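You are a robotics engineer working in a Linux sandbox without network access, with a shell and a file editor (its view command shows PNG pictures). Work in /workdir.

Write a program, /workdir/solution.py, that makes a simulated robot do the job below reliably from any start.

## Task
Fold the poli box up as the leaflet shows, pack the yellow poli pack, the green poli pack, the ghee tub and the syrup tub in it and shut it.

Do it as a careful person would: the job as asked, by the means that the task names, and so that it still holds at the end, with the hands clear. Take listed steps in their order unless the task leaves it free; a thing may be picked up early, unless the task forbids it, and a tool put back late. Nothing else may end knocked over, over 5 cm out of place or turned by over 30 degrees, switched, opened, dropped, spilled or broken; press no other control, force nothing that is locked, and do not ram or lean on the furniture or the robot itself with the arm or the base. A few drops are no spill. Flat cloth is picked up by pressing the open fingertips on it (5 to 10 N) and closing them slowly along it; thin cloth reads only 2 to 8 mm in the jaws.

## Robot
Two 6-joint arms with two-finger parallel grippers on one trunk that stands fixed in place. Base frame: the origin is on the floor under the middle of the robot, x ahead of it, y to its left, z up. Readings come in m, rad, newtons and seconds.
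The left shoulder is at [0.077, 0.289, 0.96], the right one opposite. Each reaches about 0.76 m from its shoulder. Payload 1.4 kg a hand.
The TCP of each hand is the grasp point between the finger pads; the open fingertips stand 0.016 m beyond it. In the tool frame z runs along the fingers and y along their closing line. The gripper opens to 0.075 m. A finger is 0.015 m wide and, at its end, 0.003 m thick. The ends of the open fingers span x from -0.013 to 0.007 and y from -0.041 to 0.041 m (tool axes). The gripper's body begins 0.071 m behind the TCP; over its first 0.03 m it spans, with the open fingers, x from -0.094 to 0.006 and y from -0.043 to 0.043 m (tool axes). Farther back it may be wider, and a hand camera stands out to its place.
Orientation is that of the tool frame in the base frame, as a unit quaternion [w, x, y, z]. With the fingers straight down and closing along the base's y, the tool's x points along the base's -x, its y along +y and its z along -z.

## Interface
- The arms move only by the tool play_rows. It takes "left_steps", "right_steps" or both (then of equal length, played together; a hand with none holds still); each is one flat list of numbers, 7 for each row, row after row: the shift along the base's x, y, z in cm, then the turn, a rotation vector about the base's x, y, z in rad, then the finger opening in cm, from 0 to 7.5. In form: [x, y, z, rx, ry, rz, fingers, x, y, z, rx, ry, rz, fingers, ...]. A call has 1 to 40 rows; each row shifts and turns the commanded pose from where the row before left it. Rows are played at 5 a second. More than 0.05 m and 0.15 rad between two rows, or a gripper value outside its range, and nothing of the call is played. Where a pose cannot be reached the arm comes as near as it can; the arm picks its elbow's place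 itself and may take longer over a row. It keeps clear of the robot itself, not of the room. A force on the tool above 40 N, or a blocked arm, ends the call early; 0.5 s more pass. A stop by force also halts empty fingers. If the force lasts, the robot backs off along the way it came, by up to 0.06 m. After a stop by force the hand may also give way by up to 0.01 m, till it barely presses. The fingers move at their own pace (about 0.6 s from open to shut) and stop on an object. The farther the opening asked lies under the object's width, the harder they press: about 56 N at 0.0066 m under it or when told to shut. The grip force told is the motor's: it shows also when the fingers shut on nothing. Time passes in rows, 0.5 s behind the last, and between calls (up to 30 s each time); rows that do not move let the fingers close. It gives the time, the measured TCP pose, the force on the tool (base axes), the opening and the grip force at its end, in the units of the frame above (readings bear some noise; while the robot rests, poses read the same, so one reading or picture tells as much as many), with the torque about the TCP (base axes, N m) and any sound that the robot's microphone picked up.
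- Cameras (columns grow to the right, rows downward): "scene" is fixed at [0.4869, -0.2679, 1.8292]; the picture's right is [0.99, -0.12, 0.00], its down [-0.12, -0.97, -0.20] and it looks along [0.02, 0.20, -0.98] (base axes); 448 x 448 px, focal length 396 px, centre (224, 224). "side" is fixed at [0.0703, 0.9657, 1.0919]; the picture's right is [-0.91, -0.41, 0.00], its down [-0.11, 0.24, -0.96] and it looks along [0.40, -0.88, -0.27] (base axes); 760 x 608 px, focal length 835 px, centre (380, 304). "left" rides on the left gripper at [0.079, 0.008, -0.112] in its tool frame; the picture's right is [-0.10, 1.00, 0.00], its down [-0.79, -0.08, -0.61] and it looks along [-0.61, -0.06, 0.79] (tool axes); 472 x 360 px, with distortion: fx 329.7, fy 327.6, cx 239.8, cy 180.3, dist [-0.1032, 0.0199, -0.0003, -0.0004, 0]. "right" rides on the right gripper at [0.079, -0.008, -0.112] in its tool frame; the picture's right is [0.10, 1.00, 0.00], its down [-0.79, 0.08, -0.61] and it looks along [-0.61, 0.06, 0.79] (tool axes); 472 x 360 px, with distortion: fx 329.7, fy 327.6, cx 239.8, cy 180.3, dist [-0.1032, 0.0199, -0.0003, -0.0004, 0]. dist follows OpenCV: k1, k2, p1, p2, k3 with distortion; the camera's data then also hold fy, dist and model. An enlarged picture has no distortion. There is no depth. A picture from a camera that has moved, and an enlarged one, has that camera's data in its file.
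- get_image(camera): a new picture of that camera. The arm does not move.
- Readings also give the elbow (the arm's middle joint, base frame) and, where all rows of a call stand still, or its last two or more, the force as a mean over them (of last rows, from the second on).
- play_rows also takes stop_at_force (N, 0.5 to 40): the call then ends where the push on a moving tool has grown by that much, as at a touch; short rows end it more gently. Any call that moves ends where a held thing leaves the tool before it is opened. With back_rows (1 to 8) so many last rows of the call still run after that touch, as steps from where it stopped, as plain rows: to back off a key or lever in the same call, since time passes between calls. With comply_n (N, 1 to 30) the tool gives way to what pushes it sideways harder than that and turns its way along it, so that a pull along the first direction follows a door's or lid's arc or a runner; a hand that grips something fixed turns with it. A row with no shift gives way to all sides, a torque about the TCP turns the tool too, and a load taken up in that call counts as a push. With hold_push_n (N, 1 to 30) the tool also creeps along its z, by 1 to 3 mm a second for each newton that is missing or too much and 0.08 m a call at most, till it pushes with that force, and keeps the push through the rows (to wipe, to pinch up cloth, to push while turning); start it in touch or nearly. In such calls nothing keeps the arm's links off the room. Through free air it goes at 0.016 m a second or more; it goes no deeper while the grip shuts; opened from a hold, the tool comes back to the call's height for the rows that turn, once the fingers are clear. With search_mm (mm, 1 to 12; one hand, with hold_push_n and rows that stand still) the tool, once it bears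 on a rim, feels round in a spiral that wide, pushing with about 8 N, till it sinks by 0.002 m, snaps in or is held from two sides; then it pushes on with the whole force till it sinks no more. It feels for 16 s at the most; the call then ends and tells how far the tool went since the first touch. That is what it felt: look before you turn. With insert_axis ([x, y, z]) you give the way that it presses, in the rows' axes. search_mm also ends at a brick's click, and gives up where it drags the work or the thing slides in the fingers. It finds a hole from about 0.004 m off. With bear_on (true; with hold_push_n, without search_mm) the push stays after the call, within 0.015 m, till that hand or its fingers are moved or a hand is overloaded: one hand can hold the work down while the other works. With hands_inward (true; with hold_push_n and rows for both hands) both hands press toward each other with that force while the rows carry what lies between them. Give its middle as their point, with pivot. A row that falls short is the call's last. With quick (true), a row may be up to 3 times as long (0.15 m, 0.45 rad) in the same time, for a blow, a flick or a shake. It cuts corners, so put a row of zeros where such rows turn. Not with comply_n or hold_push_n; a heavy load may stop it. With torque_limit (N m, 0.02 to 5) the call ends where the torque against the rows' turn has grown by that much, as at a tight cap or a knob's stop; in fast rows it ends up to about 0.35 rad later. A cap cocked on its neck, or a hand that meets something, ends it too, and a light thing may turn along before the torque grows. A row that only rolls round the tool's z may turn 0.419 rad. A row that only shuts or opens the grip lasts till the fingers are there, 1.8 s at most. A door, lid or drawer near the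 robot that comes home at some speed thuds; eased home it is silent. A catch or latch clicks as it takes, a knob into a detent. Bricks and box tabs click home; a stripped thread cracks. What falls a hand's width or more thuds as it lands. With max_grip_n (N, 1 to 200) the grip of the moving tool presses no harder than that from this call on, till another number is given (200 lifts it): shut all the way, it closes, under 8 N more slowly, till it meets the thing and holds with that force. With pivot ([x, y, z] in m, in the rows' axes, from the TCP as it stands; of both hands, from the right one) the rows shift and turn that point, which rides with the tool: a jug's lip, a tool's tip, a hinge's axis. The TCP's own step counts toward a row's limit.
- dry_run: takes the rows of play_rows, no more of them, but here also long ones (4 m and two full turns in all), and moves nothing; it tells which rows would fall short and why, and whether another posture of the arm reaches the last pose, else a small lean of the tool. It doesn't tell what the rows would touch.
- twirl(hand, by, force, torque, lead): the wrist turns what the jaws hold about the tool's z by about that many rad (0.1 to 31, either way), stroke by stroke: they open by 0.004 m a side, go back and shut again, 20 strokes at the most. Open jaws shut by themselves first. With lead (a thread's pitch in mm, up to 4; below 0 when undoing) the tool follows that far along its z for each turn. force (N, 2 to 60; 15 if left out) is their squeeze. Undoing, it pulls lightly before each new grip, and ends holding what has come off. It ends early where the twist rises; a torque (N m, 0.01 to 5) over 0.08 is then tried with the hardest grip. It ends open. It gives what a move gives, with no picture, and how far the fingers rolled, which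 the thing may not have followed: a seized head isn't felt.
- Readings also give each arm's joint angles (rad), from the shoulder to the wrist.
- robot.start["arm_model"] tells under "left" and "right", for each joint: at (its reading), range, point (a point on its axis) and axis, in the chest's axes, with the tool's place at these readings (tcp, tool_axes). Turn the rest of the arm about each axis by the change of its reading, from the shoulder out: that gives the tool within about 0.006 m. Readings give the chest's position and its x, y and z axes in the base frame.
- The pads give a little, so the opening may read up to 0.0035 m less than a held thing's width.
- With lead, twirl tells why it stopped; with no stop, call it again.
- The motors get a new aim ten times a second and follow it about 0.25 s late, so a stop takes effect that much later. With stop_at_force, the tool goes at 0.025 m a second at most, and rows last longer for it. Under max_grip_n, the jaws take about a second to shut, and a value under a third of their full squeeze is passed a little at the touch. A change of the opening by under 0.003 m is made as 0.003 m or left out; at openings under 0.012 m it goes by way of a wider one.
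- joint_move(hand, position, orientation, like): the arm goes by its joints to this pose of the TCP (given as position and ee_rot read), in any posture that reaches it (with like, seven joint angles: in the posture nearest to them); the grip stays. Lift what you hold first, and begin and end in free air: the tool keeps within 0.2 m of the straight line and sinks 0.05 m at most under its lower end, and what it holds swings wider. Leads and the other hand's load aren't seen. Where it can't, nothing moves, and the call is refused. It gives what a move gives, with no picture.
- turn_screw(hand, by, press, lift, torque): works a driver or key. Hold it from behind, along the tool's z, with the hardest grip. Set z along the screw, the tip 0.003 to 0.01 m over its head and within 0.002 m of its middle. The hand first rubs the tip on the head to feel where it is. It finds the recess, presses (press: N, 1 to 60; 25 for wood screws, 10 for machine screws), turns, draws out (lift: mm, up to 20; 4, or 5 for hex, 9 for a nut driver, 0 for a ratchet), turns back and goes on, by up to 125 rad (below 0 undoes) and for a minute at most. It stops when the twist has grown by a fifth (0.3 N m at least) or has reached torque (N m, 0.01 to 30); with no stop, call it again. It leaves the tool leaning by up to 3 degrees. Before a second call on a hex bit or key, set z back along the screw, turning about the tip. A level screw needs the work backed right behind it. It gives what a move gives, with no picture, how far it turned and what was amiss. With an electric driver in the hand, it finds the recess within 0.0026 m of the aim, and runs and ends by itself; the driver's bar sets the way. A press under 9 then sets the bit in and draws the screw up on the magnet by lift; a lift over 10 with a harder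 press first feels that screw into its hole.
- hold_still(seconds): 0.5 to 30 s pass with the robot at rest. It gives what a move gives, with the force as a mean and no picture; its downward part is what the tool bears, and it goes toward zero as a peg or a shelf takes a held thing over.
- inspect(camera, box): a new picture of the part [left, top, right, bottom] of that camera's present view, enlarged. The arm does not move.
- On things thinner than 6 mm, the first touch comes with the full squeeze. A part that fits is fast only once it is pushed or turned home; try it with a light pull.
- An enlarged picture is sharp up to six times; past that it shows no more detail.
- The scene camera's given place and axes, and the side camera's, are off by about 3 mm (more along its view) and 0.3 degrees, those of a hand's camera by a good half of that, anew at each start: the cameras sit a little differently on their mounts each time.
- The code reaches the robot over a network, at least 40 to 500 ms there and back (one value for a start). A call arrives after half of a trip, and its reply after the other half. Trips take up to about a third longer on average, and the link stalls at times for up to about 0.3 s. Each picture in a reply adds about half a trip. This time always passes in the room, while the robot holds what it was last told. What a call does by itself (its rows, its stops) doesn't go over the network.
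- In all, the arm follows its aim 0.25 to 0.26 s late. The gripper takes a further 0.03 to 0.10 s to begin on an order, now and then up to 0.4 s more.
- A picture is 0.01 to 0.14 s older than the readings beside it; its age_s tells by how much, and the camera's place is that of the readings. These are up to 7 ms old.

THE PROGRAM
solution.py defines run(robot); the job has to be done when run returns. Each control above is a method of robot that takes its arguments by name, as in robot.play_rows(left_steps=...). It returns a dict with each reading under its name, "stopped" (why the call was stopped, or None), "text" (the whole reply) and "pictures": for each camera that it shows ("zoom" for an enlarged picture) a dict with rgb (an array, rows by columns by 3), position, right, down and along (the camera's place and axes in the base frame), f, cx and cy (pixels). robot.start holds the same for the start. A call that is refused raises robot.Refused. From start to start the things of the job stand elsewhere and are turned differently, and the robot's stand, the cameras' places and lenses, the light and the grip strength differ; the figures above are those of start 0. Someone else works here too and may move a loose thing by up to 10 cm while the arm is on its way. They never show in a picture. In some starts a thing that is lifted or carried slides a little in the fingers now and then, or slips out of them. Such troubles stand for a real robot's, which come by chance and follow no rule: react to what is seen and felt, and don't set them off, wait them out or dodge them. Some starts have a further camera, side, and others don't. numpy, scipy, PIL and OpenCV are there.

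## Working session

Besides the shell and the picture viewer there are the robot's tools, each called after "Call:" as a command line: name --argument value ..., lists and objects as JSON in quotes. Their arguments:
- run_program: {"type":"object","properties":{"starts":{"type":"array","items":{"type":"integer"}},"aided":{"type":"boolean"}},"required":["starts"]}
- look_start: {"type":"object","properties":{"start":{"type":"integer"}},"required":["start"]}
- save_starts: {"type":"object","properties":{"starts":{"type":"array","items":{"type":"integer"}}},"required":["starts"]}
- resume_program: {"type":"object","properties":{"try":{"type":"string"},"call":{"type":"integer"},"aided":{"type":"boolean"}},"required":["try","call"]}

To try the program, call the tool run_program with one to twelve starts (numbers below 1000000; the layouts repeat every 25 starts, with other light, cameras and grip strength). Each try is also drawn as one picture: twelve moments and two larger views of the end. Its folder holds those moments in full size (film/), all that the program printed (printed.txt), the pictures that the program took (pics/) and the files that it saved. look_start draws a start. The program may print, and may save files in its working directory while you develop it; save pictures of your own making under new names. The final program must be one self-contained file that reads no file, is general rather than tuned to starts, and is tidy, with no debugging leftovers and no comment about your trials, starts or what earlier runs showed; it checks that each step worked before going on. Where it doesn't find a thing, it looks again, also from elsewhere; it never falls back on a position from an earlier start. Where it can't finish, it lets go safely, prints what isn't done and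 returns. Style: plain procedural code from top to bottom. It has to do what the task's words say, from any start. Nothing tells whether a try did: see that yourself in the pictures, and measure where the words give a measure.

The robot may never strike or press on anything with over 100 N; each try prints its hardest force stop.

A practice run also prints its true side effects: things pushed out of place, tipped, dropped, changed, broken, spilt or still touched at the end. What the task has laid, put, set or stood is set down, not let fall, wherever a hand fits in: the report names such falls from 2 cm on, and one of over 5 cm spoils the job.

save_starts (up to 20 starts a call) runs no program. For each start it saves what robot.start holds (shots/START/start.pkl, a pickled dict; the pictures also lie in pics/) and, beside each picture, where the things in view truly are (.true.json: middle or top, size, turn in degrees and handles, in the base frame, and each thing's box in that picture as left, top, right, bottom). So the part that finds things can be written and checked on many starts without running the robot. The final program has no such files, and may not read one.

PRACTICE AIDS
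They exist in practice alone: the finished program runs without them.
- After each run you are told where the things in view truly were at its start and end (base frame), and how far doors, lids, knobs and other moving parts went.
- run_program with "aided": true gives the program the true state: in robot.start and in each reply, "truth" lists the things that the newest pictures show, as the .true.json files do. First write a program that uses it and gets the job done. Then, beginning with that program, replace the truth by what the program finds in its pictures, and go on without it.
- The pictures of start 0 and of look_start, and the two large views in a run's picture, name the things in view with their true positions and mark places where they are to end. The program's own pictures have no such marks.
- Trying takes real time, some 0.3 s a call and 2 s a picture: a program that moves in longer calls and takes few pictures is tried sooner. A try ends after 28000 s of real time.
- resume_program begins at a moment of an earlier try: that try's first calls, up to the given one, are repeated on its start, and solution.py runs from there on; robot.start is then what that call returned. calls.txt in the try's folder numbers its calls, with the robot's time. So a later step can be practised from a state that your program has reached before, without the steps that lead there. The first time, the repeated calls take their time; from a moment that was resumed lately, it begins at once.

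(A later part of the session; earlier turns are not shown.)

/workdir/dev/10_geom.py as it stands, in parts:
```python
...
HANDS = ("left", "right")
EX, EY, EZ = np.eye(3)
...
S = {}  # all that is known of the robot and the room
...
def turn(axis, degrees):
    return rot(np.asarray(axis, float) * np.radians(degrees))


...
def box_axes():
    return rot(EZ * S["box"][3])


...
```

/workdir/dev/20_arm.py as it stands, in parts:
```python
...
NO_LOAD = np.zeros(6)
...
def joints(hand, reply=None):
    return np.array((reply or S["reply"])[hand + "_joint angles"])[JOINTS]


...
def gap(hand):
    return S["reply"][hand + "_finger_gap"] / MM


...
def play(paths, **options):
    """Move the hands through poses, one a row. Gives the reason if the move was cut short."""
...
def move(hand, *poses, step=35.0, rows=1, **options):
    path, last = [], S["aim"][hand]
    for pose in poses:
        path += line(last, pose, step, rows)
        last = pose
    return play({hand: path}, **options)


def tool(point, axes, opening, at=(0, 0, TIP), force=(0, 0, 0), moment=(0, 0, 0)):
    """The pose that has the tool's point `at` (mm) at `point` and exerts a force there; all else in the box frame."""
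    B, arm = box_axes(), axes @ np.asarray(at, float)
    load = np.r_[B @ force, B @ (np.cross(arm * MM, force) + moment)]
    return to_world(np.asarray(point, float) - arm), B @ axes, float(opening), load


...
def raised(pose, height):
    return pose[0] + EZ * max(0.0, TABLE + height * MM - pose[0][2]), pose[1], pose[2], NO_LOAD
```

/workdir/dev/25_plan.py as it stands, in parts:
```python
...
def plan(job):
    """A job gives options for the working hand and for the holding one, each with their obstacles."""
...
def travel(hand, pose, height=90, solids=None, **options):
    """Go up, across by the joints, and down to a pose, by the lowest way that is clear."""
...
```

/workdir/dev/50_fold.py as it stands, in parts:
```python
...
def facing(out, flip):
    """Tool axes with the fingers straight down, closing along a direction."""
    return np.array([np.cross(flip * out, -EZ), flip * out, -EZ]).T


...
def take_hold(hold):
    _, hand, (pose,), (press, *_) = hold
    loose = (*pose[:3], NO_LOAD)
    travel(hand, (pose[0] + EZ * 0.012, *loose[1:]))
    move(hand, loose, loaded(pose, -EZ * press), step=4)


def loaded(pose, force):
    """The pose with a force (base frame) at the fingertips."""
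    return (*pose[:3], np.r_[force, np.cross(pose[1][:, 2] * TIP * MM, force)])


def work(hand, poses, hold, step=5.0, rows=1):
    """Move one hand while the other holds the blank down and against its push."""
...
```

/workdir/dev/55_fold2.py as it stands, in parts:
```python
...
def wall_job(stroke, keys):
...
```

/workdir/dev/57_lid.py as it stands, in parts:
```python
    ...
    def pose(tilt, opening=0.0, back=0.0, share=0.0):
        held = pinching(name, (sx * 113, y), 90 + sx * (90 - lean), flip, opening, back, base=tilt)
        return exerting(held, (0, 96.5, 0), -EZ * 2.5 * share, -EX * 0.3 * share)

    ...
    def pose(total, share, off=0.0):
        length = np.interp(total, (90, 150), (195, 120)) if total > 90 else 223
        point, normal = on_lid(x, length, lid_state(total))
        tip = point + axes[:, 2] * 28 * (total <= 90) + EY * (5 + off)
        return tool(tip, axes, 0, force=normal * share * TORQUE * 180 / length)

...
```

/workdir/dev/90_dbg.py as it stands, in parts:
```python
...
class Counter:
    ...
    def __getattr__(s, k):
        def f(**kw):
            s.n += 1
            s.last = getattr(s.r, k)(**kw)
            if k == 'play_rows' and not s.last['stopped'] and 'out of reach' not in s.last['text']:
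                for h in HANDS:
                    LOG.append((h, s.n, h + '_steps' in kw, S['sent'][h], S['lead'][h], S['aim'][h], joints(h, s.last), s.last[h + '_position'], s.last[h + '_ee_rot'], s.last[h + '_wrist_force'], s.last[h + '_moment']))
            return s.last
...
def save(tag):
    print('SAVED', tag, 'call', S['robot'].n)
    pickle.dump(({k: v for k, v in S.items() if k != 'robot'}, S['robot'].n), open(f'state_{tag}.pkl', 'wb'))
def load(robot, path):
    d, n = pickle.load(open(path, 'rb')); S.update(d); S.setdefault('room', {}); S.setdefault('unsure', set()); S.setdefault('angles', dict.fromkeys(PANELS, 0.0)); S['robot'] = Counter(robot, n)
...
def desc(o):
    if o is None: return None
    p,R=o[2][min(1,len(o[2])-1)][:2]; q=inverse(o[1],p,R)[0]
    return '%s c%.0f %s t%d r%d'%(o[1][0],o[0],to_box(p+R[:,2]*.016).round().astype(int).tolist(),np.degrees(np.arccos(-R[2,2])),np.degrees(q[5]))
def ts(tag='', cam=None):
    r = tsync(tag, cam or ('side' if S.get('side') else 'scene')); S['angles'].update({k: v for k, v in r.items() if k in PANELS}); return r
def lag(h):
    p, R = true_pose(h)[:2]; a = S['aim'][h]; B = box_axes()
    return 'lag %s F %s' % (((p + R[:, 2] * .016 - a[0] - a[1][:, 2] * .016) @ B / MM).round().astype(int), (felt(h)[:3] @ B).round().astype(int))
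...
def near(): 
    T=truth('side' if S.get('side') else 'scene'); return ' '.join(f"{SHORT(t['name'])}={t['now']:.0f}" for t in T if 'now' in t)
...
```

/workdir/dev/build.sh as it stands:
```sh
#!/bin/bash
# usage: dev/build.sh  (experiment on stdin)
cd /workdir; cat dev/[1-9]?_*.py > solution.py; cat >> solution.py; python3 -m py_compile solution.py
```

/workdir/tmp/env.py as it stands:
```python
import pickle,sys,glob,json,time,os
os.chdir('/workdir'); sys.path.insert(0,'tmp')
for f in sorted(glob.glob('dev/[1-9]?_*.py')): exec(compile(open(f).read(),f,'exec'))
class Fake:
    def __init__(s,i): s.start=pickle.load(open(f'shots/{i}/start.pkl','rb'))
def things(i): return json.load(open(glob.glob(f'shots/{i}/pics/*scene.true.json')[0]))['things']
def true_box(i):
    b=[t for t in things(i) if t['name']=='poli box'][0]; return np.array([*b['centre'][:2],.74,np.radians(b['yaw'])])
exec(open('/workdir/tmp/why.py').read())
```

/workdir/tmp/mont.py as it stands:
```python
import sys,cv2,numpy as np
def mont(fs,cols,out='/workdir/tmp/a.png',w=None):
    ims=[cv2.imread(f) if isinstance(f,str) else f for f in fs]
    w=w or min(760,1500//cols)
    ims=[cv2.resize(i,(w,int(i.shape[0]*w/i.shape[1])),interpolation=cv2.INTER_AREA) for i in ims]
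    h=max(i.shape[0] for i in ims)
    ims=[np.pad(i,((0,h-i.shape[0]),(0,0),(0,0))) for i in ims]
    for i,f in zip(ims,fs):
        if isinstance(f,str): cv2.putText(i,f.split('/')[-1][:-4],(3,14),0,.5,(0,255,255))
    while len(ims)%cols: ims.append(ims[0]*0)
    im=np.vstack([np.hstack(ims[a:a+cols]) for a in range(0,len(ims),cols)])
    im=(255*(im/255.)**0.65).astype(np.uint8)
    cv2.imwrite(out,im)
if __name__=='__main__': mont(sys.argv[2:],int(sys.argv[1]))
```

Call:
resume_program --try "072_start0" --call 466 --aided true

```text
start 0: the program ran to its end; ended at 1691 s after 97 calls; force stops 0; side effects: poli box lid is still touched; picture: runs/073_start0/film.png
truly, at the start (base frame, m): poli box middle [0.373, 0.09, 0.741], turned 49.0 degrees; poli pack middle [0.678, -0.099, 0.757], turned -55.0 degrees; poli box inside top [0.372, 0.091, 0.743], turned 49.0 degrees; poli pack middle [0.612, -0.145, 0.757], turned -55.0 degrees; ghee tub middle [0.516, -0.156, 0.759], turned -55.0 degrees; syrup tub middle [0.568, -0.23, 0.759], turned -55.0 degrees; poli box back wall middle [0.282, 0.17, 0.741], turned to -0.0 degrees (shut 90.0, open 0.0); poli box left side middle [0.297, 0.003, 0.741], turned to 0.0 degrees (shut 90.0, open 0.0); poli box left back ear middle [0.207, 0.082, 0.741], turned to 0.0 degrees (shut 90.0, open 0.0); poli box right side middle [0.449, 0.178, 0.741], turned to 0.0 degrees (shut 90.0, open 0.0); poli box right back ear middle [0.358, 0.256, 0.741], turned to 0.0 degrees (shut 90.0, open 0.0); poli box front wall middle [0.464, 0.011, 0.741], turned to -0.0 degrees (shut 90.0, open 0.0); poli box left front ear middle [0.39, -0.077, 0.741], turned to -0.0 degrees (shut 90.0, open 0.0); poli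 box lid middle [0.195, 0.245, 0.741], turned to 0.0 degrees (shut 90.0, open 0.0); poli box wall top middle [0.485, -0.007, 0.741], turned to -0.0 degrees (shut 90.0, open 0.0); poli box left lid wing middle [0.123, 0.168, 0.741], turned to 0.0 degrees (shut 90.0, open 0.0)
truly, at the end (base frame, m): poli box middle [0.393, 0.017, 0.741], turned 22.0 degrees; poli pack middle [0.373, 0.064, 0.756], turned 21.0 degrees; poli pack middle [0.391, 0.012, 0.756], turned 22.0 degrees; syrup tub middle [0.379, -0.05, 0.758], turned 22.0 degrees; poli box lid flap middle [0.427, -0.069, 0.845], turned to 50.8 degrees (shut 90.0, open 0.0); poli box wall top middle [0.427, -0.07, 0.79], turned to 80.0 degrees (shut 90.0, open 0.0); poli box inner wall middle [0.426, -0.067, 0.767], turned to 99.0 degrees (shut 90.0, open 0.0); poli box front wall middle [0.428, -0.073, 0.766], turned to 89.5 degrees (shut 90.0, open 0.0); poli box lid middle [0.389, 0.026, 0.822], turned to 68.6 degrees (shut 90.0, open 0.0); poli box left lid wing middle [0.312, -0.015, 0.806], turned to 93.2 degrees (shut 90.0, open 0.0); poli box left side middle [0.307, -0.017, 0.766], turned to 89.1 degrees (shut 90.0, open 0.0); poli box right lid wing middle [0.472, 0.049, 0.806], turned to 92.6 degrees (shut 90.0, open 0.0); poli box right side middle [0.478, 0.051, 0.766], turned to 89.0 degrees (shut 90.0, open 0.0); poli box back wall middle [0.357, 0.106, 0.766], turned to 90.5 degrees (shut 90.0, open 0.0); poli box right back ear middle [0.418, 0.127, 0.766], turned to 90.0 degrees (shut 90.0, open 0.0); order tray middle [0.614, -0.145, 0.746], turned -54.0 degrees
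truly, parts that move: poli box back wall turns from 90 (shut) to 0 (open) degrees: -0 at the start, -0 to 90.5 on the way, 90.5 at the end; poli box left side turns from 90 (shut) to 0 (open) degrees: 0 at the start, 0 to 89.5 on the way, 89.1 at the end; poli box left back ear turns from 90 (shut) to 0 (open) degrees: 0 at the start, 0 to 90 on the way, 90 at the end; poli box right side turns from 90 (shut) to 0 (open) degrees: 0 at the start, 0 to 89.9 on the way, 89 at the end; poli box right back ear turns from 90 (shut) to 0 (open) degrees: 0 at the start, 0 to 90 on the way, 90 at the end; poli box front wall turns from 90 (shut) to 0 (open) degrees: -0 at the start, -0 to 89.5 on the way, 89.5 at the end; poli box left front ear turns from 90 (shut) to 0 (open) degrees: -0 at the start, -0 to -0 on the way, -0 at the end; poli box lid turns from 90 (shut) to 0 (open) degrees: 0 at the start, 0 to 68.6 on the way, 68.6 at the end
  dragged #474  ('moved', [2.0, -3.0, 1.0], 'tilt', 0)
  pinch 2.0
  dragged #482  ('moved', [4.0, -3.0, 1.0], 'tilt', 0)
  pinch 2.0
  dragged #490 L=14 ('moved', [4.0, -2.0, 1.0], 'tilt', 0)
  goods {'ye': ([219.0, -263.0, 5.0], -77), 'gr': ([141.0, -281.0, 5.0], -77), 'gh': ([47.0, -256.0, 5.0], -77), 'sy': ([69.0, -344.0, 5.0], -77)} [0, 0, 0, 0]
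tray 20.0 r c0 [31, -379, 4] t0 r53
  pinch 2.4
  goods {'ye': ([133.0, -195.0, 5.0], -50), 'gr': ([73.0, -249.0, 5.0], -49), 'gh': ([-21.0, -271.0, 5.0], -50), 'sy': ([40.0, -338.0, 5.0], -49)} [0, 0, 0, 0]
yellow poli pack -2.962167890136408 r c15 [133, -195, 15] t26 r53 r c0 [0, 50, 13] t18 r32 -25 (-25, 2)
  gap 47.9 grip 13.8
  gap 47.9 lag [-3  0 -7] F [-21  -3  -2] [-17.9 -10.7  -2.2] [-13.5  -8.5  -3.6]
  down lag [1 1 3] F [-5 -4 -1]
  goods {'ye': ([-1.0, 52.0, 4.0], -1), 'gr': ([73.0, -249.0, 5.0], -49), 'gh': ([-21.0, -271.0, 5.0], -50), 'sy': ([40.0, -338.0, 5.0], -49)} [0, 0, 0, 0]
green poli pack 10.5 r c4 [73, -249, 15] t14 r45 r c0 [0, -4, 13] t14 r26 -14 (-14, 2)
  gap 45.9 grip 13.1
  gap 45.9 lag [-2  2 -5] F [-12  -1  -1] [-10.6  -5.3  -0.8] [-10.7  -5.1  -3. ]
  down lag [-1  2  4] F [-3 -3 -2]
  goods {'ye': ([-1.0, 52.0, 4.0], -1), 'gr': ([-3.0, -2.0, 4.0], 0), 'gh': ([-21.0, -271.0, 5.0], -50), 'sy': ([40.0, -338.0, 5.0], -49)} [0, 0, 0, 0]
ghee tub 14.0 r c0 [-21, -271, 15] t0 r39 r c0 [36, -54, 13] t0 r-65 0 (0, 2)
  gap 41.1 grip 8.4
  gap 41.1 lag [ 1  3 -1] F [-10   0  -1] [-9.5 -3.3 -1.2] [ 1.4 -0.5 -0.9]
  down lag [0 3 2] F [-6 -3 -1]
  goods {'ye': ([-1.0, 52.0, 4.0], -1), 'gr': ([-3.0, -2.0, 4.0], 0), 'gh': ([35.0, -55.0, 4.0], 90), 'sy': ([40.0, -338.0, 5.0], -49)} [0, 0, 0, 0]
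syrup tub 14.0 r c0 [40, -338, 15] t0 r-50 r c0 [-36, -54, 13] t0 r-61 0 (0, 2)
  gap 41.1 grip 11.9
  gap 41.1 lag [ 0  4 -1] F [-2  0  0] [-1.9 -1.1 -0.4] [-2.6 -1.  -1.7]
  down lag [1 3 3] F [-1 -1 -1]
  goods {'ye': ([-1.0, 52.0, 4.0], -1), 'gr': ([-3.0, -2.0, 4.0], 0), 'gh': ([35.0, -55.0, 4.0], 90), 'sy': ([-38.0, -56.0, 4.0], 0)} [0, 0, 0, 0]
tray 20.0 r c0 [11, -390, 4] t0 r23
  pinch 2.4
  pinch 2.0
  dragged #554  ('moved', [1.0, 4.0, 2.0], 'tilt', 0)
SAVED front call 554
48.50046203760747 r c15 [-30, 110, 193] t23 r34 l c3 [-30, 103, 38] t26 r37
start #556 BW=36 
  lag [ 2 -2  1] F [-6 -4 -3] #558 L=21 LBE=88 BW=63 RBE=87 
  lag [1 1 2] F [-2 -1 -2] #560 L=38 LBE=90 
  lag [ 1 -1  4] F [-2  0 -3] #562 L=69 
LF=51 WT=80 IW=99 FW=90 L=69 LLW=93 LS=89 RLW=93 RS=89 LBE=90
SAVED drawn call 563
```

```bash
cd /workdir
cat > /tmp/e.py <<'EOF'
def run(robot):
    load(robot,'/workdir/runs/073_start0/state_drawn.pkl')
    w,hold=S['shut']; h=w[1]; draw,tuck,press=w[3]; g=hold[1]; pose=hold[2][0]; B=box_axes()
    off=(pose[0]+B[:,1]*.02,pose[1],0.,NO_LOAD)
    travel(g,off,110); move(g,(*pose[:3],NO_LOAD),step=5); ts('backed '+lag(g))
    for p in tuck+press:
        bad=work(h,[p],hold); ts('  '+lag(h)+' | '+lag(g))
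        if bad: break
    print(near()); save('pressed')
    a=S['aim'][h]; move(h,(*a[:3],NO_LOAD),raised(a,110),step=5); ts('front off')
    move(g,(*pose[:3],NO_LOAD),off,step=5); ts('back off'); S['robot'].hold_still(seconds=10); print(near())
EOF
dev/build.sh < /tmp/e.py
```

```text
(no output)
```

Call:
resume_program --try "073_start0" --call 563 --aided true

```text
start 0: the program ran to its end; ended at 1743 s after 28 calls; force stops 0; side effects: none; picture: runs/074_start0/film.png
truly, at the start (base frame, m): poli box middle [0.373, 0.09, 0.741], turned 49.0 degrees; poli pack middle [0.678, -0.099, 0.757], turned -55.0 degrees; poli box inside top [0.372, 0.091, 0.743], turned 49.0 degrees; poli pack middle [0.612, -0.145, 0.757], turned -55.0 degrees; ghee tub middle [0.516, -0.156, 0.759], turned -55.0 degrees; syrup tub middle [0.568, -0.23, 0.759], turned -55.0 degrees; poli box back wall middle [0.282, 0.17, 0.741], turned to -0.0 degrees (shut 90.0, open 0.0); poli box left side middle [0.297, 0.003, 0.741], turned to 0.0 degrees (shut 90.0, open 0.0); poli box left back ear middle [0.207, 0.082, 0.741], turned to 0.0 degrees (shut 90.0, open 0.0); poli box right side middle [0.449, 0.178, 0.741], turned to 0.0 degrees (shut 90.0, open 0.0); poli box right back ear middle [0.358, 0.256, 0.741], turned to 0.0 degrees (shut 90.0, open 0.0); poli box front wall middle [0.464, 0.011, 0.741], turned to -0.0 degrees (shut 90.0, open 0.0); poli box left front ear middle [0.39, -0.077, 0.741], turned to -0.0 degrees (shut 90.0, open 0.0); poli box lid middle [0.195, 0.245, 0.741], turned to 0.0 degrees (shut 90.0, open 0.0); poli box wall top middle [0.485, -0.007, 0.741], turned to -0.0 degrees (shut 90.0, open 0.0); poli box left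 lid wing middle [0.123, 0.168, 0.741], turned to 0.0 degrees (shut 90.0, open 0.0)
truly, at the end (base frame, m): poli box middle [0.393, 0.008, 0.741], turned 19.0 degrees; poli pack middle [0.375, 0.056, 0.756], turned 18.0 degrees; poli pack middle [0.392, 0.003, 0.756], turned 20.0 degrees; ghee tub middle [0.446, -0.033, 0.758], turned 110.0 degrees; syrup tub middle [0.377, -0.059, 0.758], turned 20.0 degrees; poli box back wall middle [0.361, 0.1, 0.766], turned to 87.5 degrees (shut 90.0, open 0.0); poli box left back ear middle [0.301, 0.074, 0.766], turned to 89.4 degrees (shut 90.0, open 0.0); poli box wall top middle [0.424, -0.08, 0.79], turned to 80.6 degrees (shut 90.0, open 0.0); poli box inner wall middle [0.423, -0.077, 0.767], turned to 98.4 degrees (shut 90.0, open 0.0); poli box lid flap middle [0.422, -0.073, 0.763], turned to 85.2 degrees (shut 90.0, open 0.0); poli box front wall middle [0.426, -0.084, 0.766], turned to 89.5 degrees (shut 90.0, open 0.0); poli box left front ear middle [0.366, -0.101, 0.766], turned to 89.6 degrees (shut 90.0, open 0.0); poli box right back ear middle [0.423, 0.117, 0.766], turned to 89.6 degrees (shut 90.0, open 0.0); poli box lid middle [0.391, 0.014, 0.786], turned to 94.5 degrees (shut 90.0, open 0.0); poli box left lid wing middle [0.311, -0.017, 0.767], turned to 93.1 degrees (shut 90.0, open 0.0); poli box left side middle [0.307, -0.023, 0.766], turned to 89.6 degrees (shut 90.0, open 0.0)
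truly, parts that move: poli box back wall turns from 90 (shut) to 0 (open) degrees: -0 at the start, -0 to 90.5 on the way, 87.5 at the end; poli box left side turns from 90 (shut) to 0 (open) degrees: 0 at the start, 0 to 89.6 on the way, 89.6 at the end; poli box left back ear turns from 90 (shut) to 0 (open) degrees: 0 at the start, 0 to 91.4 on the way, 89.4 at the end; poli box right side turns from 90 (shut) to 0 (open) degrees: 0 at the start, 0 to 89.9 on the way, 89 at the end; poli box right back ear turns from 90 (shut) to 0 (open) degrees: 0 at the start, 0 to 91.6 on the way, 89.6 at the end; poli box front wall turns from 90 (shut) to 0 (open) degrees: -0 at the start, -0 to 89.5 on the way, 89.5 at the end; poli box left front ear turns from 90 (shut) to 0 (open) degrees: -0 at the start, -0 to 89.6 on the way, 89.6 at the end; poli box lid turns from 90 (shut) to 0 (open) degrees: 0 at the start, 0 to 94.6 on the way, 94.5 at the end
backed lag [-1 -1  1] F [-1  2 -1] #566 BW=90 RBE=90 
  lag [-2 -7  0] F [ 0  0 -2] | lag [-1  0  2] F [-1  3 -1] #568 L=72 
  lag [-10   4  -6] F [ 3  5 -2] | lag [ 1 -6  1] F [-3 -1  0] #570 LF=98 ('moved', [-1.0, -5.0, -3.0], 'tilt', 0)
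  lag [-10  -5  -4] F [ 0  9 -6] | lag [ 1 -5  1] F [-1 -6  0] #572 LF=108 L=73 
  lag [-10  -5  -5] F [-1 10 -5] | lag [ 1 -5  1] F [-1 -7  0] #574 L=78 
  lag [-10  -4  -4] F [ 1 10 -4] | lag [ 1 -5  1] F [-1 -7  0] #576 L=82 
  lag [-9  0 -2] F [-1  0 -3] | lag [ 0 -1  1] F [-4  4  0] #578 LF=101 
  lag [-11  -5  -8] F [ 0 -2 -2] | lag [-1 -1  1] F [-2  3  0] #580 BW=87 LF=90 L=88 ('moved', [1.0, -3.0, 0.0], 'tilt', 0)
  lag [-16 -10 -12] F [ 2  0 -4] | lag [-1 -1  1] F [-2  3  0] #582 BW=89 LBE=91 LF=87 RBE=92 L=93 
  lag [-15  -8  -4] F [  2   0 -13] | lag [ 0 -3  0] F [-1  3  0] #584 BW=88 LBE=90 LF=85 RBE=90 L=95 
BW=88 LFE=90 WT=81 LBE=90 IW=98 LF=85 FW=90 RBE=90 L=95 LS=90
SAVED pressed call 585
front off #587  
back off #589  
BW=88 LBE=89 WT=81 IW=98 LF=85 FW=90 LFE=90 RBE=90 L=94 LLW=93
```

```bash
cd /workdir
python3 tmp/mont.py 4 $(ls runs/074_start0/pics/*.png | sed -n '2p;3p;4p;6p;7p;8p;10p;14p')
```

```text
(no output)
```

View /workdir/tmp/a.png

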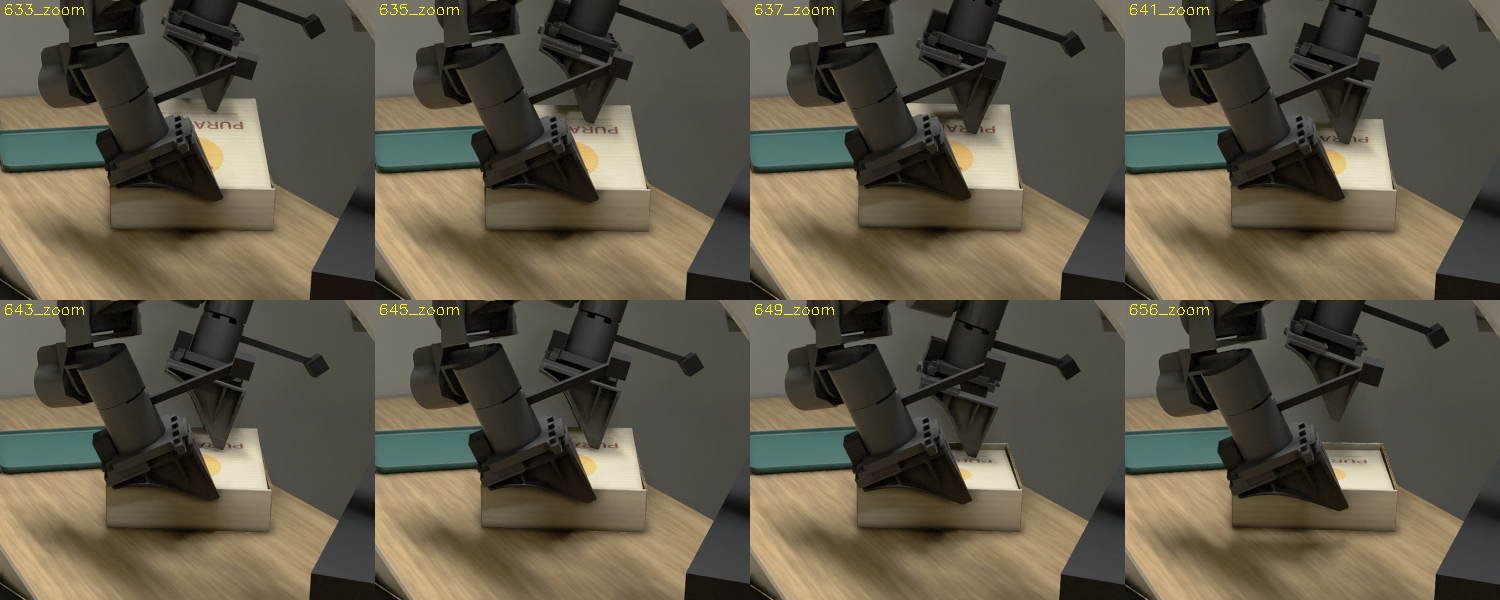

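```bash
cd /workdir; tail -8 runs/058_start0/calls.txt; grep -il "click\|sound\|heard" runs/*/printed.txt runs/*/calls.txt | head; python3 - <<'EOF'
import pickle
d,n=pickle.load(open('/workdir/runs/058_start0/state_fw3.pkl','rb'))
print(d['reply'].keys()); print(d['reply']['text'])
EOF
sed -n '/^def run/,$p' runs/058_start0/solution.py; cat runs/058_start0/printed.txt;  sed -n '/^def run/,$p' runs/057_start0/solution.py; cat runs/057_start0/printed.txt
```

```text
335 949.3 s inspect
336 952.0 s play_rows
337 952.5 s inspect
338 959.8 s play_rows
339 960.3 s inspect
340 961.0 s inspect
341 961.7 s inspect
342 962.3 s inspect
dict_keys(['stopped', 'text', 't', 'left_position', 'left_ee_rot', 'left_wrist_force', 'left_moment', 'left_finger_gap', 'left_finger_force', 'left_joint angles', 'left_elbow', 'right_position', 'right_ee_rot', 'right_wrist_force', 'right_moment', 'right_finger_gap', 'right_finger_force', 'right_joint angles', 'right_elbow', "right joints allow a turn about the tool's z of", 'chest position', 'chest axes', 'truth', 'pictures'])
t: 959.8
left_position: [0.2165, 0.3815, 1.2377]
left_ee_rot: [0.45, -0.202, 0.862, 0.117]
left_wrist_force: [0.5, -0.3, -0.9]
left_moment: [0.0, 0.0, -0.01]
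left_finger_gap: 0.0
left_finger_force: 42.2
left_joint angles: [-0.454, -0.534, 0.0, 1.26, 1.449, 1.595, -0.007]
left_elbow: [-0.0431, 0.2498, 1.1869]
right_position: [0.2156, -0.3848, 1.2399]
right_ee_rot: [0.452, 0.187, 0.863, -0.129]
right_wrist_force: [0.4, 0.0, 0.4]
right_moment: [-0.01, -0.04, -0.01]
right_finger_gap: 0.0
right_finger_force: 43.0
right_joint angles: [-0.468, -0.536, 0.0, 1.258, 1.44, 1.59, -0.051]
right_elbow: [-0.0418, -0.2481, 1.187]
right joints allow a turn about the tool's z of: [1.571, -1.745]
chest position: [-0.0001, 0.0001, 0.9601]
chest axes: [[1.0, 0.0, 0.0], [0.0, 1.0, 0.0], [0.0, 0.0, 1.0]]
def run(robot):
    load(robot,'/workdir/runs/057_start0/state_fw2.pkl')
    h='right'; p=S['aim'][h]
    for g in (25,40):
        play({h:[(*p[:2],0.0,p[3])]*6},max_grip_n=g); print([k for k in S['reply'] if 'left' not in k and 'right' not in k], [l for l in S['reply']['text'].split('\n') if not l.startswith(('left','right','chest'))]); ts('shut')
    move(h,(*p[:2],30.0,NO_LOAD),rows=4,max_grip_n=200); ts('open')
    park('left')
    move(h,raised(S['aim'][h],75)); p=S['aim'][h]; play({h:[(*p[:2],0.0,NO_LOAD)]*4})
    R=box_axes().T@p[1]
    move(h,tool((0,-93,55),R,0),tool((0,-93,50),R,0,force=(0,0,-12)),step=5); ts('press '+lag(h)); print([l for l in S['reply']['text'].split('\n') if not l.startswith(('left','right','chest'))])
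    move(h,tool((0,-93,70),R,0)); ts('rel')
    park(h); T=truth('side'); print([(t['name'],t.get('now')) for t in T]); side((0,-90,20),0.2)
    T=truth('scene'); print([(t['name'],t.get('now')) for t in T]); ts('','scene')
    save('fw3')
['stopped', 'text', 't', 'chest position', 'chest axes', 'truth', 'pictures'] ['t: 924.3']
shut #325 FW=90 IW=102 WT=70 RS=88 
['stopped', 'text', 't', 'chest position', 'chest axes', 'truth', 'pictures'] ['t: 927.1']
shut #327 IW=109 
open #329 IW=102 WT=77 
press lag [-26  -8 -44] F [1 1 0] #335 IW=100 WT=78 ('moved', [-12.0, 8.0, 0.0], 'tilt', 0)
['t: 948.8']
rel #337  ('moved', [-1.0, 2.0, 0.0], 'tilt', 0)
[('poli box', None), ('poli pack', None), ('poli box inside', None), ('poli pack', None), ('ghee tub', None), ('syrup tub', None)]
[('poli box', None), ('poli pack', None), ('poli box inside', None), ('poli pack', None), ('ghee tub', None), ('syrup tub', None)]
 #342  
SAVED fw3 call 342
def run(robot):
    load(robot,'/workdir/runs/056_start0/state_fw1.pkl')
    m,w,hold=ready(lambda: wall_job(wall_roll,(0,4,7,10,13,16,19))); print(m,desc(w),desc(hold)); h=w[1]; second=w[3]
    take_hold(hold); travel(h,second[0],70)
    work(h,second[1:14],hold); ts(lag(h))
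    steps(h,second[14:],hold)
    save('fw2')
    p=S['aim'][h]
    for g in (15,25,40,200):
        play({h:[(*p[:2],0.0,p[3])]*5},max_grip_n=g); print(snd(), gap(h), lag(h)); ts('shut')
    move(h,(*p[:2],30.0,NO_LOAD),rows=4,max_grip_n=200); ts('open'); park(h); park(hold[1]); ts('rest'); ts('rest','scene')
    save('fw3')
62.29166666666667 r c3 [6, -149, 69] t17 r0 l c4 [0, 35, 6] t21 r-91
lag [-3  5 -3] F [-5  1 -5] #311 WT=94 IW=10 FW=91 LFE=92 RFE=92 LS=90 RS=90 
  0 lag [-3  2 -5] F [ 0  0 -6] g44/45 #313 WT=98 IW=19 LFE=91 RFE=91 
  1 lag [ -3  -6 -12] F [-12  -3  -7] g42/40 #315 IW=44 RFE=90 
  2 lag [ -9  -9 -22] F [-6 -4 -5] g35/35 #317 IW=59 
  3 lag [ -8  -5 -16] F [-4 -5 -8] g30/31 #319  
  4 lag [-8 -4 -9] F [ -4  -4 -10] g24/27 #321 FW=89 IW=83 WT=82 
  5 lag [-9 -2 -4] F [-13  -5 -11] g21/21 #323  
SAVED fw2 call 323
[] 20.7 lag [-8 -2 -4] F [ -9  -4 -11]
shut #325 IW=84 WT=81 RS=89 
[] 16.0 lag [-8 -4 -3] F [ -2  -3 -10]
shut #327 FW=90 IW=104 WT=69 
[] 8.8 lag [-8 -8 -3] F [-10  -4 -11]
shut #329 IW=109 WT=71 
[] 8.5 lag [-8 -8 -4] F [ -9  -4 -11]
shut #331  
open #333 IW=103 WT=76 
rest #337  ('moved', [-10.0, 5.0, 0.0], 'tilt', 0)
rest #338  
SAVED fw3 call 338
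```

```bash
cd /workdir; python3 - <<'EOF'
s=open('dev/90_dbg.py').read()
s=s.replace("""            if k == 'play_rows' and not""","""            odd = [l for l in s.last['text'].split('\\n') if l and not l.startswith(('left_', 'right_', 'chest', 't:', 'left joints', 'right joints'))]
            if odd and k in ('play_rows', 'hold_still'): print('   >>', s.n, [l[:140] for l in odd])
            if k == 'play_rows' and not""")
open('dev/90_dbg.py','w').write(s)
EOF
cat > /tmp/e.py <<'EOF'
def run(robot):
    load(robot,'/workdir/runs/056_start0/state_fw1.pkl'); S['look']=(0,-90,20); S['size']=0.25
    m,w,hold=plan(lambda: wall_job(wall_roll,(0,4,7,10,13,16,19))); print(m,desc(w),desc(hold)); h=w[1]; second=w[3]
    take_hold(hold); travel(h,second[0],70)
    work(h,second[1:],hold); ts(lag(h))
    p=S['aim'][h]
    play({h:[(*p[:2],0.0,p[3])]*7},max_grip_n=40); ts('shut g%.1f'%gap(h))
    play({h:[loaded((*p[:2],0.0),-EZ*15)]*4}); ts('down '+lag(h))
    move(h,(*p[:2],30.0,NO_LOAD),rows=4,max_grip_n=200); ts('open'); move(h,raised(S['aim'][h],80)); ts('up')
    R=box_axes().T@p[1]; R=R@turn(EZ,90) if joints(h)[5]*S['feet'][h][1]<0 else R@turn(EZ,-90)
    for x in (0,):
        travel(h,tool((x,-93,70),R,0),70); move(h,tool((x,-93,51),R,0),step=4); ts('on '+lag(h))
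        for f in (6,12,18):
            move(h,tool((x,-93,51),R,0,force=(0,0,-f)),step=4); ts('press '+lag(h))
        move(h,tool((x,-93,51),R,0),tool((x,-93,70),R,0),step=6); ts('off')
    print(near())
EOF
dev/build.sh < /tmp/e.py
```

```text
(no output)
```

Call:
resume_program --try "056_start0" --call 305 --aided true

```text
start 0: the program ran to its end; ended at 939 s after 26 calls; force stops 0; side effects: poli box is still touched; picture: runs/075_start0/film.png
truly, at the start (base frame, m): poli box middle [0.373, 0.09, 0.741], turned 49.0 degrees; poli pack middle [0.678, -0.099, 0.757], turned -55.0 degrees; poli box inside top [0.372, 0.091, 0.743], turned 49.0 degrees; poli pack middle [0.612, -0.145, 0.757], turned -55.0 degrees; ghee tub middle [0.516, -0.156, 0.759], turned -55.0 degrees; syrup tub middle [0.568, -0.23, 0.759], turned -55.0 degrees; poli box back wall middle [0.282, 0.17, 0.741], turned to -0.0 degrees (shut 90.0, open 0.0); poli box left side middle [0.297, 0.003, 0.741], turned to 0.0 degrees (shut 90.0, open 0.0); poli box left back ear middle [0.207, 0.082, 0.741], turned to 0.0 degrees (shut 90.0, open 0.0); poli box right side middle [0.449, 0.178, 0.741], turned to 0.0 degrees (shut 90.0, open 0.0); poli box right back ear middle [0.358, 0.256, 0.741], turned to 0.0 degrees (shut 90.0, open 0.0); poli box front wall middle [0.464, 0.011, 0.741], turned to -0.0 degrees (shut 90.0, open 0.0); poli box left front ear middle [0.39, -0.077, 0.741], turned to -0.0 degrees (shut 90.0, open 0.0); poli box lid middle [0.195, 0.245, 0.741], turned to 0.0 degrees (shut 90.0, open 0.0); poli box wall top middle [0.485, -0.007, 0.741], turned to -0.0 degrees (shut 90.0, open 0.0); poli box left lid wing middle [0.123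, 0.168, 0.741], turned to 0.0 degrees (shut 90.0, open 0.0)
truly, at the end (base frame, m): poli box middle [0.354, 0.15, 0.741], turned 37.0 degrees; poli pack middle [0.678, -0.099, 0.757], turned -55.0 degrees; poli box inside top [0.353, 0.151, 0.743], turned 37.0 degrees; poli pack middle [0.612, -0.145, 0.757], turned -55.0 degrees; ghee tub middle [0.516, -0.156, 0.759], turned -55.0 degrees; syrup tub middle [0.568, -0.23, 0.759], turned -55.0 degrees; poli box left back ear middle [0.245, 0.188, 0.765], turned to 83.9 degrees (shut 90.0, open 0.0); poli box back wall middle [0.282, 0.246, 0.741], turned to 0.0 degrees (shut 90.0, open 0.0); poli box right back ear middle [0.349, 0.266, 0.766], turned to 84.5 degrees (shut 90.0, open 0.0); poli box left side middle [0.281, 0.095, 0.766], turned to 90.2 degrees (shut 90.0, open 0.0); poli box right side middle [0.428, 0.205, 0.766], turned to 88.5 degrees (shut 90.0, open 0.0); poli box inner wall middle [0.408, 0.078, 0.768], turned to 104.3 degrees (shut 90.0, open 0.0); poli box front wall middle [0.412, 0.073, 0.766], turned to 89.6 degrees (shut 90.0, open 0.0); poli box wall top middle [0.41, 0.075, 0.79], turned to 74.6 degrees (shut 90.0, open 0.0); poli box left front ear middle [0.361, 0.038, 0.765], turned to 89.6 degrees (shut 90.0, open 0.0); poli box right front ear middle [0.461, 0.113, 0.766], turned to 89.6 degrees (shut 90.0, open 0.0)
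truly, parts that move: poli box back wall turns from 90 (shut) to 0 (open) degrees: -0 at the start, -2 to 0.8 on the way, 0 at the end; poli box left side turns from 90 (shut) to 0 (open) degrees: 0 at the start, 0 to 152.7 on the way, 90.2 at the end; poli box left back ear turns from 90 (shut) to 0 (open) degrees: 0 at the start, -51.2 to 157.7 on the way, 83.9 at the end; poli box right side turns from 90 (shut) to 0 (open) degrees: 0 at the start, 0 to 147.4 on the way, 88.5 at the end; poli box right back ear turns from 90 (shut) to 0 (open) degrees: 0 at the start, -29.5 to 157.3 on the way, 84.5 at the end; poli box front wall turns from 90 (shut) to 0 (open) degrees: -0 at the start, -1.9 to 90.6 on the way, 89.6 at the end; poli box left front ear turns from 90 (shut) to 0 (open) degrees: -0 at the start, -47.5 to 156.9 on the way, 89.6 at the end; poli box lid turns from 90 (shut) to 0 (open) degrees: 0 at the start, -0.1 to 0.3 on the way, -0.1 at the end
 3.0, 0.0], 'tilt', 0)
down lag [ 0  1 -1] F [  9   1 -14] #315  
open #317 IW=106 WT=73 
up #319  
   >> 320 ['right hand out of reach, approached as far as the arm can: row 24 (row 24: the arm would meet the other arm; short by 0.013 m and 0.017 rad)', 'stops so far: 1', 'stopped in row 25 (left hand): the arm was blocked (hand on something outside); the commanded pose is now the measured one']
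short: ['right hand out of reach, approached as far as the arm can: row 24 (row 24: the arm would meet the other arm; short by 0.013 m and 0.017 rad)', 'stopped in row 25 (left hand): the arm was blocked (hand on something outside); the commanded pose is now the measured one']
   >> 321 ['right hand out of reach, approached as far as the arm can: row 4 (row 4: the arm would meet the other arm; short by 0.004 m and 0.0 rad)', 'stops so far: 1']
short: ['right hand out of reach, approached as far as the arm can: row 4 (row 4: the arm would meet the other arm; short by 0.004 m and 0.0 rad)']
on lag [0 0 0] F [-1 -1 -1] #322  
   >> 323 ['right hand out of reach, approached as far as the arm can: row 1 (row 1: the arm would meet the other arm; short by 0.005 m and 0.0 rad)', 'stops so far: 1']
short: ['right hand out of reach, approached as far as the arm can: row 1 (row 1: the arm would meet the other arm; short by 0.005 m and 0.0 rad)']
press lag [0 0 0] F [-1 -1 -1] #324  
   >> 325 ['right hand out of reach, approached as far as the arm can: row 1 (row 1: the arm would meet the other arm; short by 0.006 m and 0.017 rad)', 'stops so far: 1']
short: ['right hand out of reach, approached as far as the arm can: row 1 (row 1: the arm would meet the other arm; short by 0.006 m and 0.017 rad)']
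press lag [0 0 0] F [-2 -1 -1] #326  
   >> 327 ['right hand out of reach, approached as far as the arm can: row 1 (row 1: the arm would meet the other arm; short by 0.007 m and 0.017 rad)', 'stops so far: 1']
short: ['right hand out of reach, approached as far as the arm can: row 1 (row 1: the arm would meet the other arm; short by 0.007 m and 0.017 rad)']
press lag [0 0 0] F [-1 -1 -1] #328  
   >> 329 ['right hand out of reach, approached as far as the arm can: row 1 (row 1: the arm would meet the other arm; short by 0.006 m and 0.0 rad)', 'stops so far: 1']
short: ['right hand out of reach, approached as far as the arm can: row 1 (row 1: the arm would meet the other arm; short by 0.006 m and 0.0 rad)']
off #330  
LBE=84 BW=0 RBE=84 LS=90 RS=88 IW=104 FW=90 WT=75 LFE=90 RFE=90
```

```bash
cd /workdir; head -12 runs/075_start0/printed.txt; python3 tmp/mont.py 3 $(ls runs/075_start0/pics/*.png | sed -n '1p;3p;5p')
```

```text
62.29166666666667 r c3 [6, -149, 69] t17 r0 l c4 [0, 35, 6] t21 r-91
   >> 310 ['stopped in row 20 (right hand): the held thing left the tool; the commanded pose is now the measured one']
short: ['stopped in row 20 (right hand): the held thing left the tool; the commanded pose is now the measured one']
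lag [0 0 0] F [2 0 0] #311 IW=87 FW=89 WT=80 LFE=90 RFE=90 LS=90 RS=89 
shut g8.5 #313 FW=90 IW=109 WT=71 ('moved', [-2.0, 3.0, 0.0], 'tilt', 0)
down lag [ 0  1 -1] F [  9   1 -14] #315  
open #317 IW=106 WT=73 
up #319  
   >> 320 ['right hand out of reach, approached as far as the arm can: row 24 (row 24: the arm would meet the other arm; short by 0.013 m and 0.017 rad)', 'stops so far: 1', 'stopped in row 25 (left hand): the arm was blocked (hand on something outside); the commanded pose is now the measured one']
short: ['right hand out of reach, approached as far as the arm can: row 24 (row 24: the arm would meet the other arm; short by 0.013 m and 0.017 rad)', 'stopped in row 25 (left hand): the arm was blocked (hand on something outside); the commanded pose is now the measured one']
   >> 321 ['right hand out of reach, approached as far as the arm can: row 4 (row 4: the arm would meet the other arm; short by 0.004 m and 0.0 rad)', 'stops so far: 1']
short: ['right hand out of reach, approached as far as the arm can: row 4 (row 4: the arm would meet the other arm; short by 0.004 m and 0.0 rad)']
```

View /workdir/tmp/a.png

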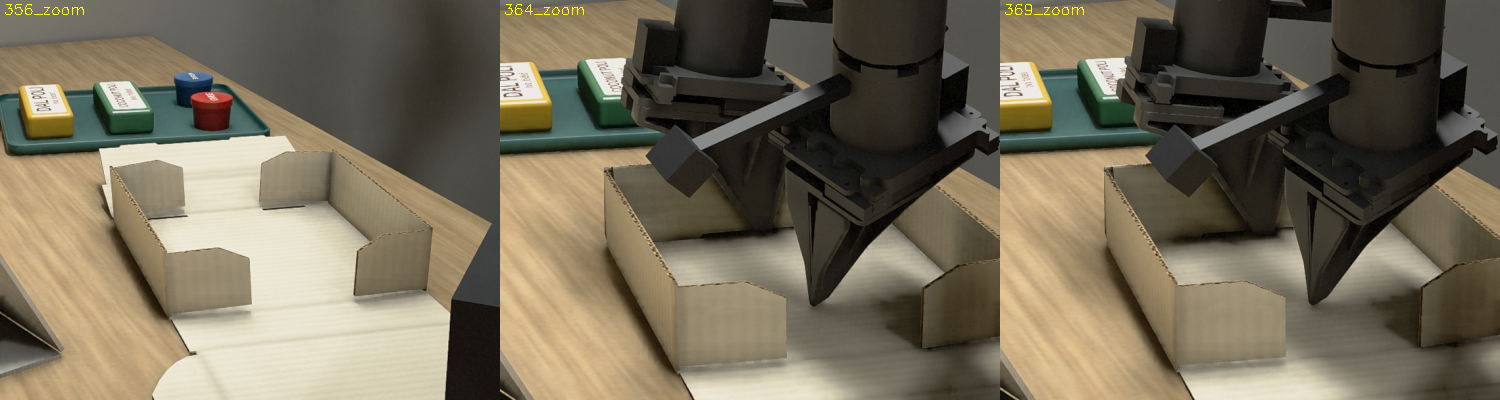

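```bash
cd /workdir
cat > /tmp/e.py <<'EOF'
def seat_job():
    works=[]
    for flip in (-1,1):
        for lean in (-20,-10,0,10,20):
            axes=turn(EX,lean)@facing(EX,flip)
            ps=[tool((0,-91,z),axes,70,force=(0,0,-f)) for z,f in ((70,0),(52,0),(51,8),(51,16),(51,24))]
            works+=[(abs(lean)/3,h,ps[::2],ps) for h in HANDS]
    return works,[],[],[]
def run(robot):
    load(robot,'/workdir/runs/058_start0/state_fw3.pkl'); S['look']=(0,-90,20); S['size']=0.25
    m,w,hold=plan(seat_job); print(m,desc(w)); h=w[1]; ps=w[3]
    travel(h,ps[0],80); ts('above')
    for p in ps[1:]:
        move(h,p,step=4); ts('press '+lag(h)); print(near())
    move(h,ps[1],ps[0],step=6); ts('off'); print(near())
EOF
dev/build.sh < /tmp/e.py
```

```text
(no output)
```

Call:
resume_program --try "058_start0" --call 342 --aided true

```text
start 0: the program ran to its end; ended at 990 s after 17 calls; force stops 0; side effects: none; picture: runs/076_start0/film.png
truly, at the start (base frame, m): poli box middle [0.373, 0.09, 0.741], turned 49.0 degrees; poli pack middle [0.678, -0.099, 0.757], turned -55.0 degrees; poli box inside top [0.372, 0.091, 0.743], turned 49.0 degrees; poli pack middle [0.612, -0.145, 0.757], turned -55.0 degrees; ghee tub middle [0.516, -0.156, 0.759], turned -55.0 degrees; syrup tub middle [0.568, -0.23, 0.759], turned -55.0 degrees; poli box back wall middle [0.282, 0.17, 0.741], turned to -0.0 degrees (shut 90.0, open 0.0); poli box left side middle [0.297, 0.003, 0.741], turned to 0.0 degrees (shut 90.0, open 0.0); poli box left back ear middle [0.207, 0.082, 0.741], turned to 0.0 degrees (shut 90.0, open 0.0); poli box right side middle [0.449, 0.178, 0.741], turned to 0.0 degrees (shut 90.0, open 0.0); poli box right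 back ear middle [0.358, 0.256, 0.741], turned to 0.0 degrees (shut 90.0, open 0.0); poli box front wall middle [0.464, 0.011, 0.741], turned to -0.0 degrees (shut 90.0, open 0.0); poli box left front ear middle [0.39, -0.077, 0.741], turned to -0.0 degrees (shut 90.0, open 0.0); poli box lid middle [0.195, 0.245, 0.741], turned to 0.0 degrees (shut 90.0, open 0.0); poli box wall top middle [0.485, -0.007, 0.741], turned to -0.0 degrees (shut 90.0, open 0.0); poli box left lid wing middle [0.123, 0.168, 0.741], turned to 0.0 degrees (shut 90.0, open 0.0)
truly, at the end (base frame, m): poli box middle [0.344, 0.155, 0.742], turned 37.0 degrees; poli pack middle [0.678, -0.099, 0.757], turned -55.0 degrees; poli box inside top [0.343, 0.156, 0.743], turned 37.0 degrees; poli pack middle [0.612, -0.145, 0.757], turned -55.0 degrees; ghee tub middle [0.516, -0.156, 0.759], turned -55.0 degrees; syrup tub middle [0.568, -0.23, 0.759], turned -55.0 degrees; poli box wall top middle [0.4, 0.08, 0.789], turned to 90.9 degrees (shut 90.0, open 0.0); poli box inner wall middle [0.398, 0.083, 0.766], turned to 88.2 degrees (shut 90.0, open 0.0); poli box front wall middle [0.402, 0.077, 0.766], turned to 89.4 degrees (shut 90.0, open 0.0); poli box left front ear middle [0.351, 0.043, 0.765], turned to 89.6 degrees (shut 90.0, open 0.0); poli box right front ear middle [0.451, 0.117, 0.766], turned to 89.6 degrees (shut 90.0, open 0.0); poli box left side middle [0.271, 0.1, 0.766], turned to 90.1 degrees (shut 90.0, open 0.0); poli box right side middle [0.418, 0.21, 0.766], turned to 89.3 degrees (shut 90.0, open 0.0); poli box left back ear middle [0.235, 0.193, 0.765], turned to 84.0 degrees (shut 90.0, open 0.0); poli box right back ear middle [0.339, 0.27, 0.766], turned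 to 84.6 degrees (shut 90.0, open 0.0); poli box back wall middle [0.272, 0.251, 0.742], turned to -0.0 degrees (shut 90.0, open 0.0)
truly, parts that move: poli box back wall turns from 90 (shut) to 0 (open) degrees: -0 at the start, -2 to 0.8 on the way, -0 at the end; poli box left side turns from 90 (shut) to 0 (open) degrees: 0 at the start, 0 to 152.7 on the way, 90.1 at the end; poli box left back ear turns from 90 (shut) to 0 (open) degrees: 0 at the start, -51.2 to 157.7 on the way, 84 at the end; poli box right side turns from 90 (shut) to 0 (open) degrees: 0 at the start, 0 to 147.4 on the way, 89.3 at the end; poli box right back ear turns from 90 (shut) to 0 (open) degrees: 0 at the start, -29.5 to 157.3 on the way, 84.6 at the end; poli box front wall turns from 90 (shut) to 0 (open) degrees: -0 at the start, -1.9 to 90.6 on the way, 89.4 at the end; poli box left front ear turns from 90 (shut) to 0 (open) degrees: -0 at the start, -47.5 to 156.9 on the way, 89.6 at the end; poli box lid turns from 90 (shut) to 0 (open) degrees: 0 at the start, -0.1 to 0.3 on the way, -0 at the end
70.0 l c0 [0, -91, 51] t0 r-18
above #344  
press lag [-1 -4  4] F [-2  7 -2] #346  
WT=79 IW=100 FW=90 LFE=90 RFE=90 LS=90 RS=89 LBE=84 RBE=85 BW=-0
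   >> 348 ['heard: click, click']
press lag [-1 -4  2] F [-2  8 -9] #349 WT=81 IW=98 
WT=81 IW=98 FW=90 LFE=90 RFE=90 LS=90 RS=89 LBE=84 RBE=85 BW=-0
press lag [-1 -4  1] F [ -2   8 -17] #352 WT=85 IW=94 
WT=85 IW=94 FW=90 LFE=90 RFE=90 LS=90 RS=89 LBE=84 RBE=85 BW=-0
press lag [-2 -3  0] F [ -2   9 -25] #355 WT=91 IW=88 
WT=91 IW=88 FW=90 LFE=90 RFE=90 LS=90 RS=89 LBE=84 RBE=85 BW=-0
off #358  
WT=91 IW=88 FW=89 LFE=90 RFE=90 LS=90 RS=89 LBE=84 RBE=85 BW=-0
```

```bash
cd /workdir
cat tmp/t9.py; cat tmp/t5.py; python3 tmp/t9.py
```

```text
exec(open('/workdir/tmp/env.py').read())
R=pickle.load(open('tmp/rooms.pkl','rb')); print(R[0].keys())
tiles=[]
def px(p): p=np.asarray(p); return np.c_[(0.8-p[:,1])/0.005,(1.0-p[:,0])/0.005].round().astype(np.int32)
for i in range(25):
    r=R[i]; img=np.full((334,534,3),40,np.uint8); img[r['top']>0]=(120,170,200); img[r['free']==0]=(60,60,160)
    img=cv2.resize(img[::-1,::-1].copy(),(320,200),interpolation=cv2.INTER_AREA)
    S['box']=true_box(i)
    for n,p in PANELS.items(): cv2.polylines(img,[px(to_world(np.c_[p[3],np.zeros(len(p[3]))]))],True,(255,255,255),1)
    cv2.polylines(img,[px([(-.06,-.438),(.18,-.438),(.18,.438),(-.06,.438)])],True,(0,0,0),2)
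    for y in (-.3,.3): cv2.circle(img,px([(.06,y)])[0].tolist(),104,(0,200,0),1)
    cv2.putText(img,str(i),(5,20),0,.7,(255,255,255),2); tiles.append(img)
cv2.imwrite('tmp/a.png',np.vstack([np.hstack(tiles[k*5:k*5+5]) for k in range(5)]))
exec(open('/workdir/tmp/env.py').read())
from mont import mont
ims=[]; rooms={}
for i in range(25):
    f=Fake(i); begin(f); S['box']=true_box(i); c=camera_of(f.start['pictures']['scene']); c['hidden']=robot_mask(c,f.start); cams=[c]
    g=sorted(glob.glob(f'runs/*_start{i}/state_cal.pkl'))
    if g:
        d=pickle.load(open(g[-1],'rb'))[0]
        if 'first' in d: cams.append(d['scene'])
    table,things_,feet=read_room(cams); rooms[i]={k:S[k] for k in ('room','free','top','tray','box','feet')}
    v=plan_view(cams[-1],TABLE).astype(np.uint8)[:,:,::-1].copy()
    for m,col in ((S['top']>0,(255,0,0)),(S['free']==0,(0,0,255))):
        cs,_=cv2.findContours(m.astype(np.uint8),cv2.RETR_LIST,cv2.CHAIN_APPROX_NONE); cv2.drawContours(v,cs,-1,col,2)
    cv2.line(v,(121,60),(413,60),(0,255,0),2)
    v=v[::-1,::-1].copy(); cv2.putText(v,f"{i} {len(feet)}",(5,30),0,1,(0,255,255),2); ims.append(v)
mont(ims,5,w=300); pickle.dump(rooms,open('tmp/rooms.pkl','wb'))
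dict_keys(['room', 'free', 'top', 'tray', 'box', 'feet'])
```

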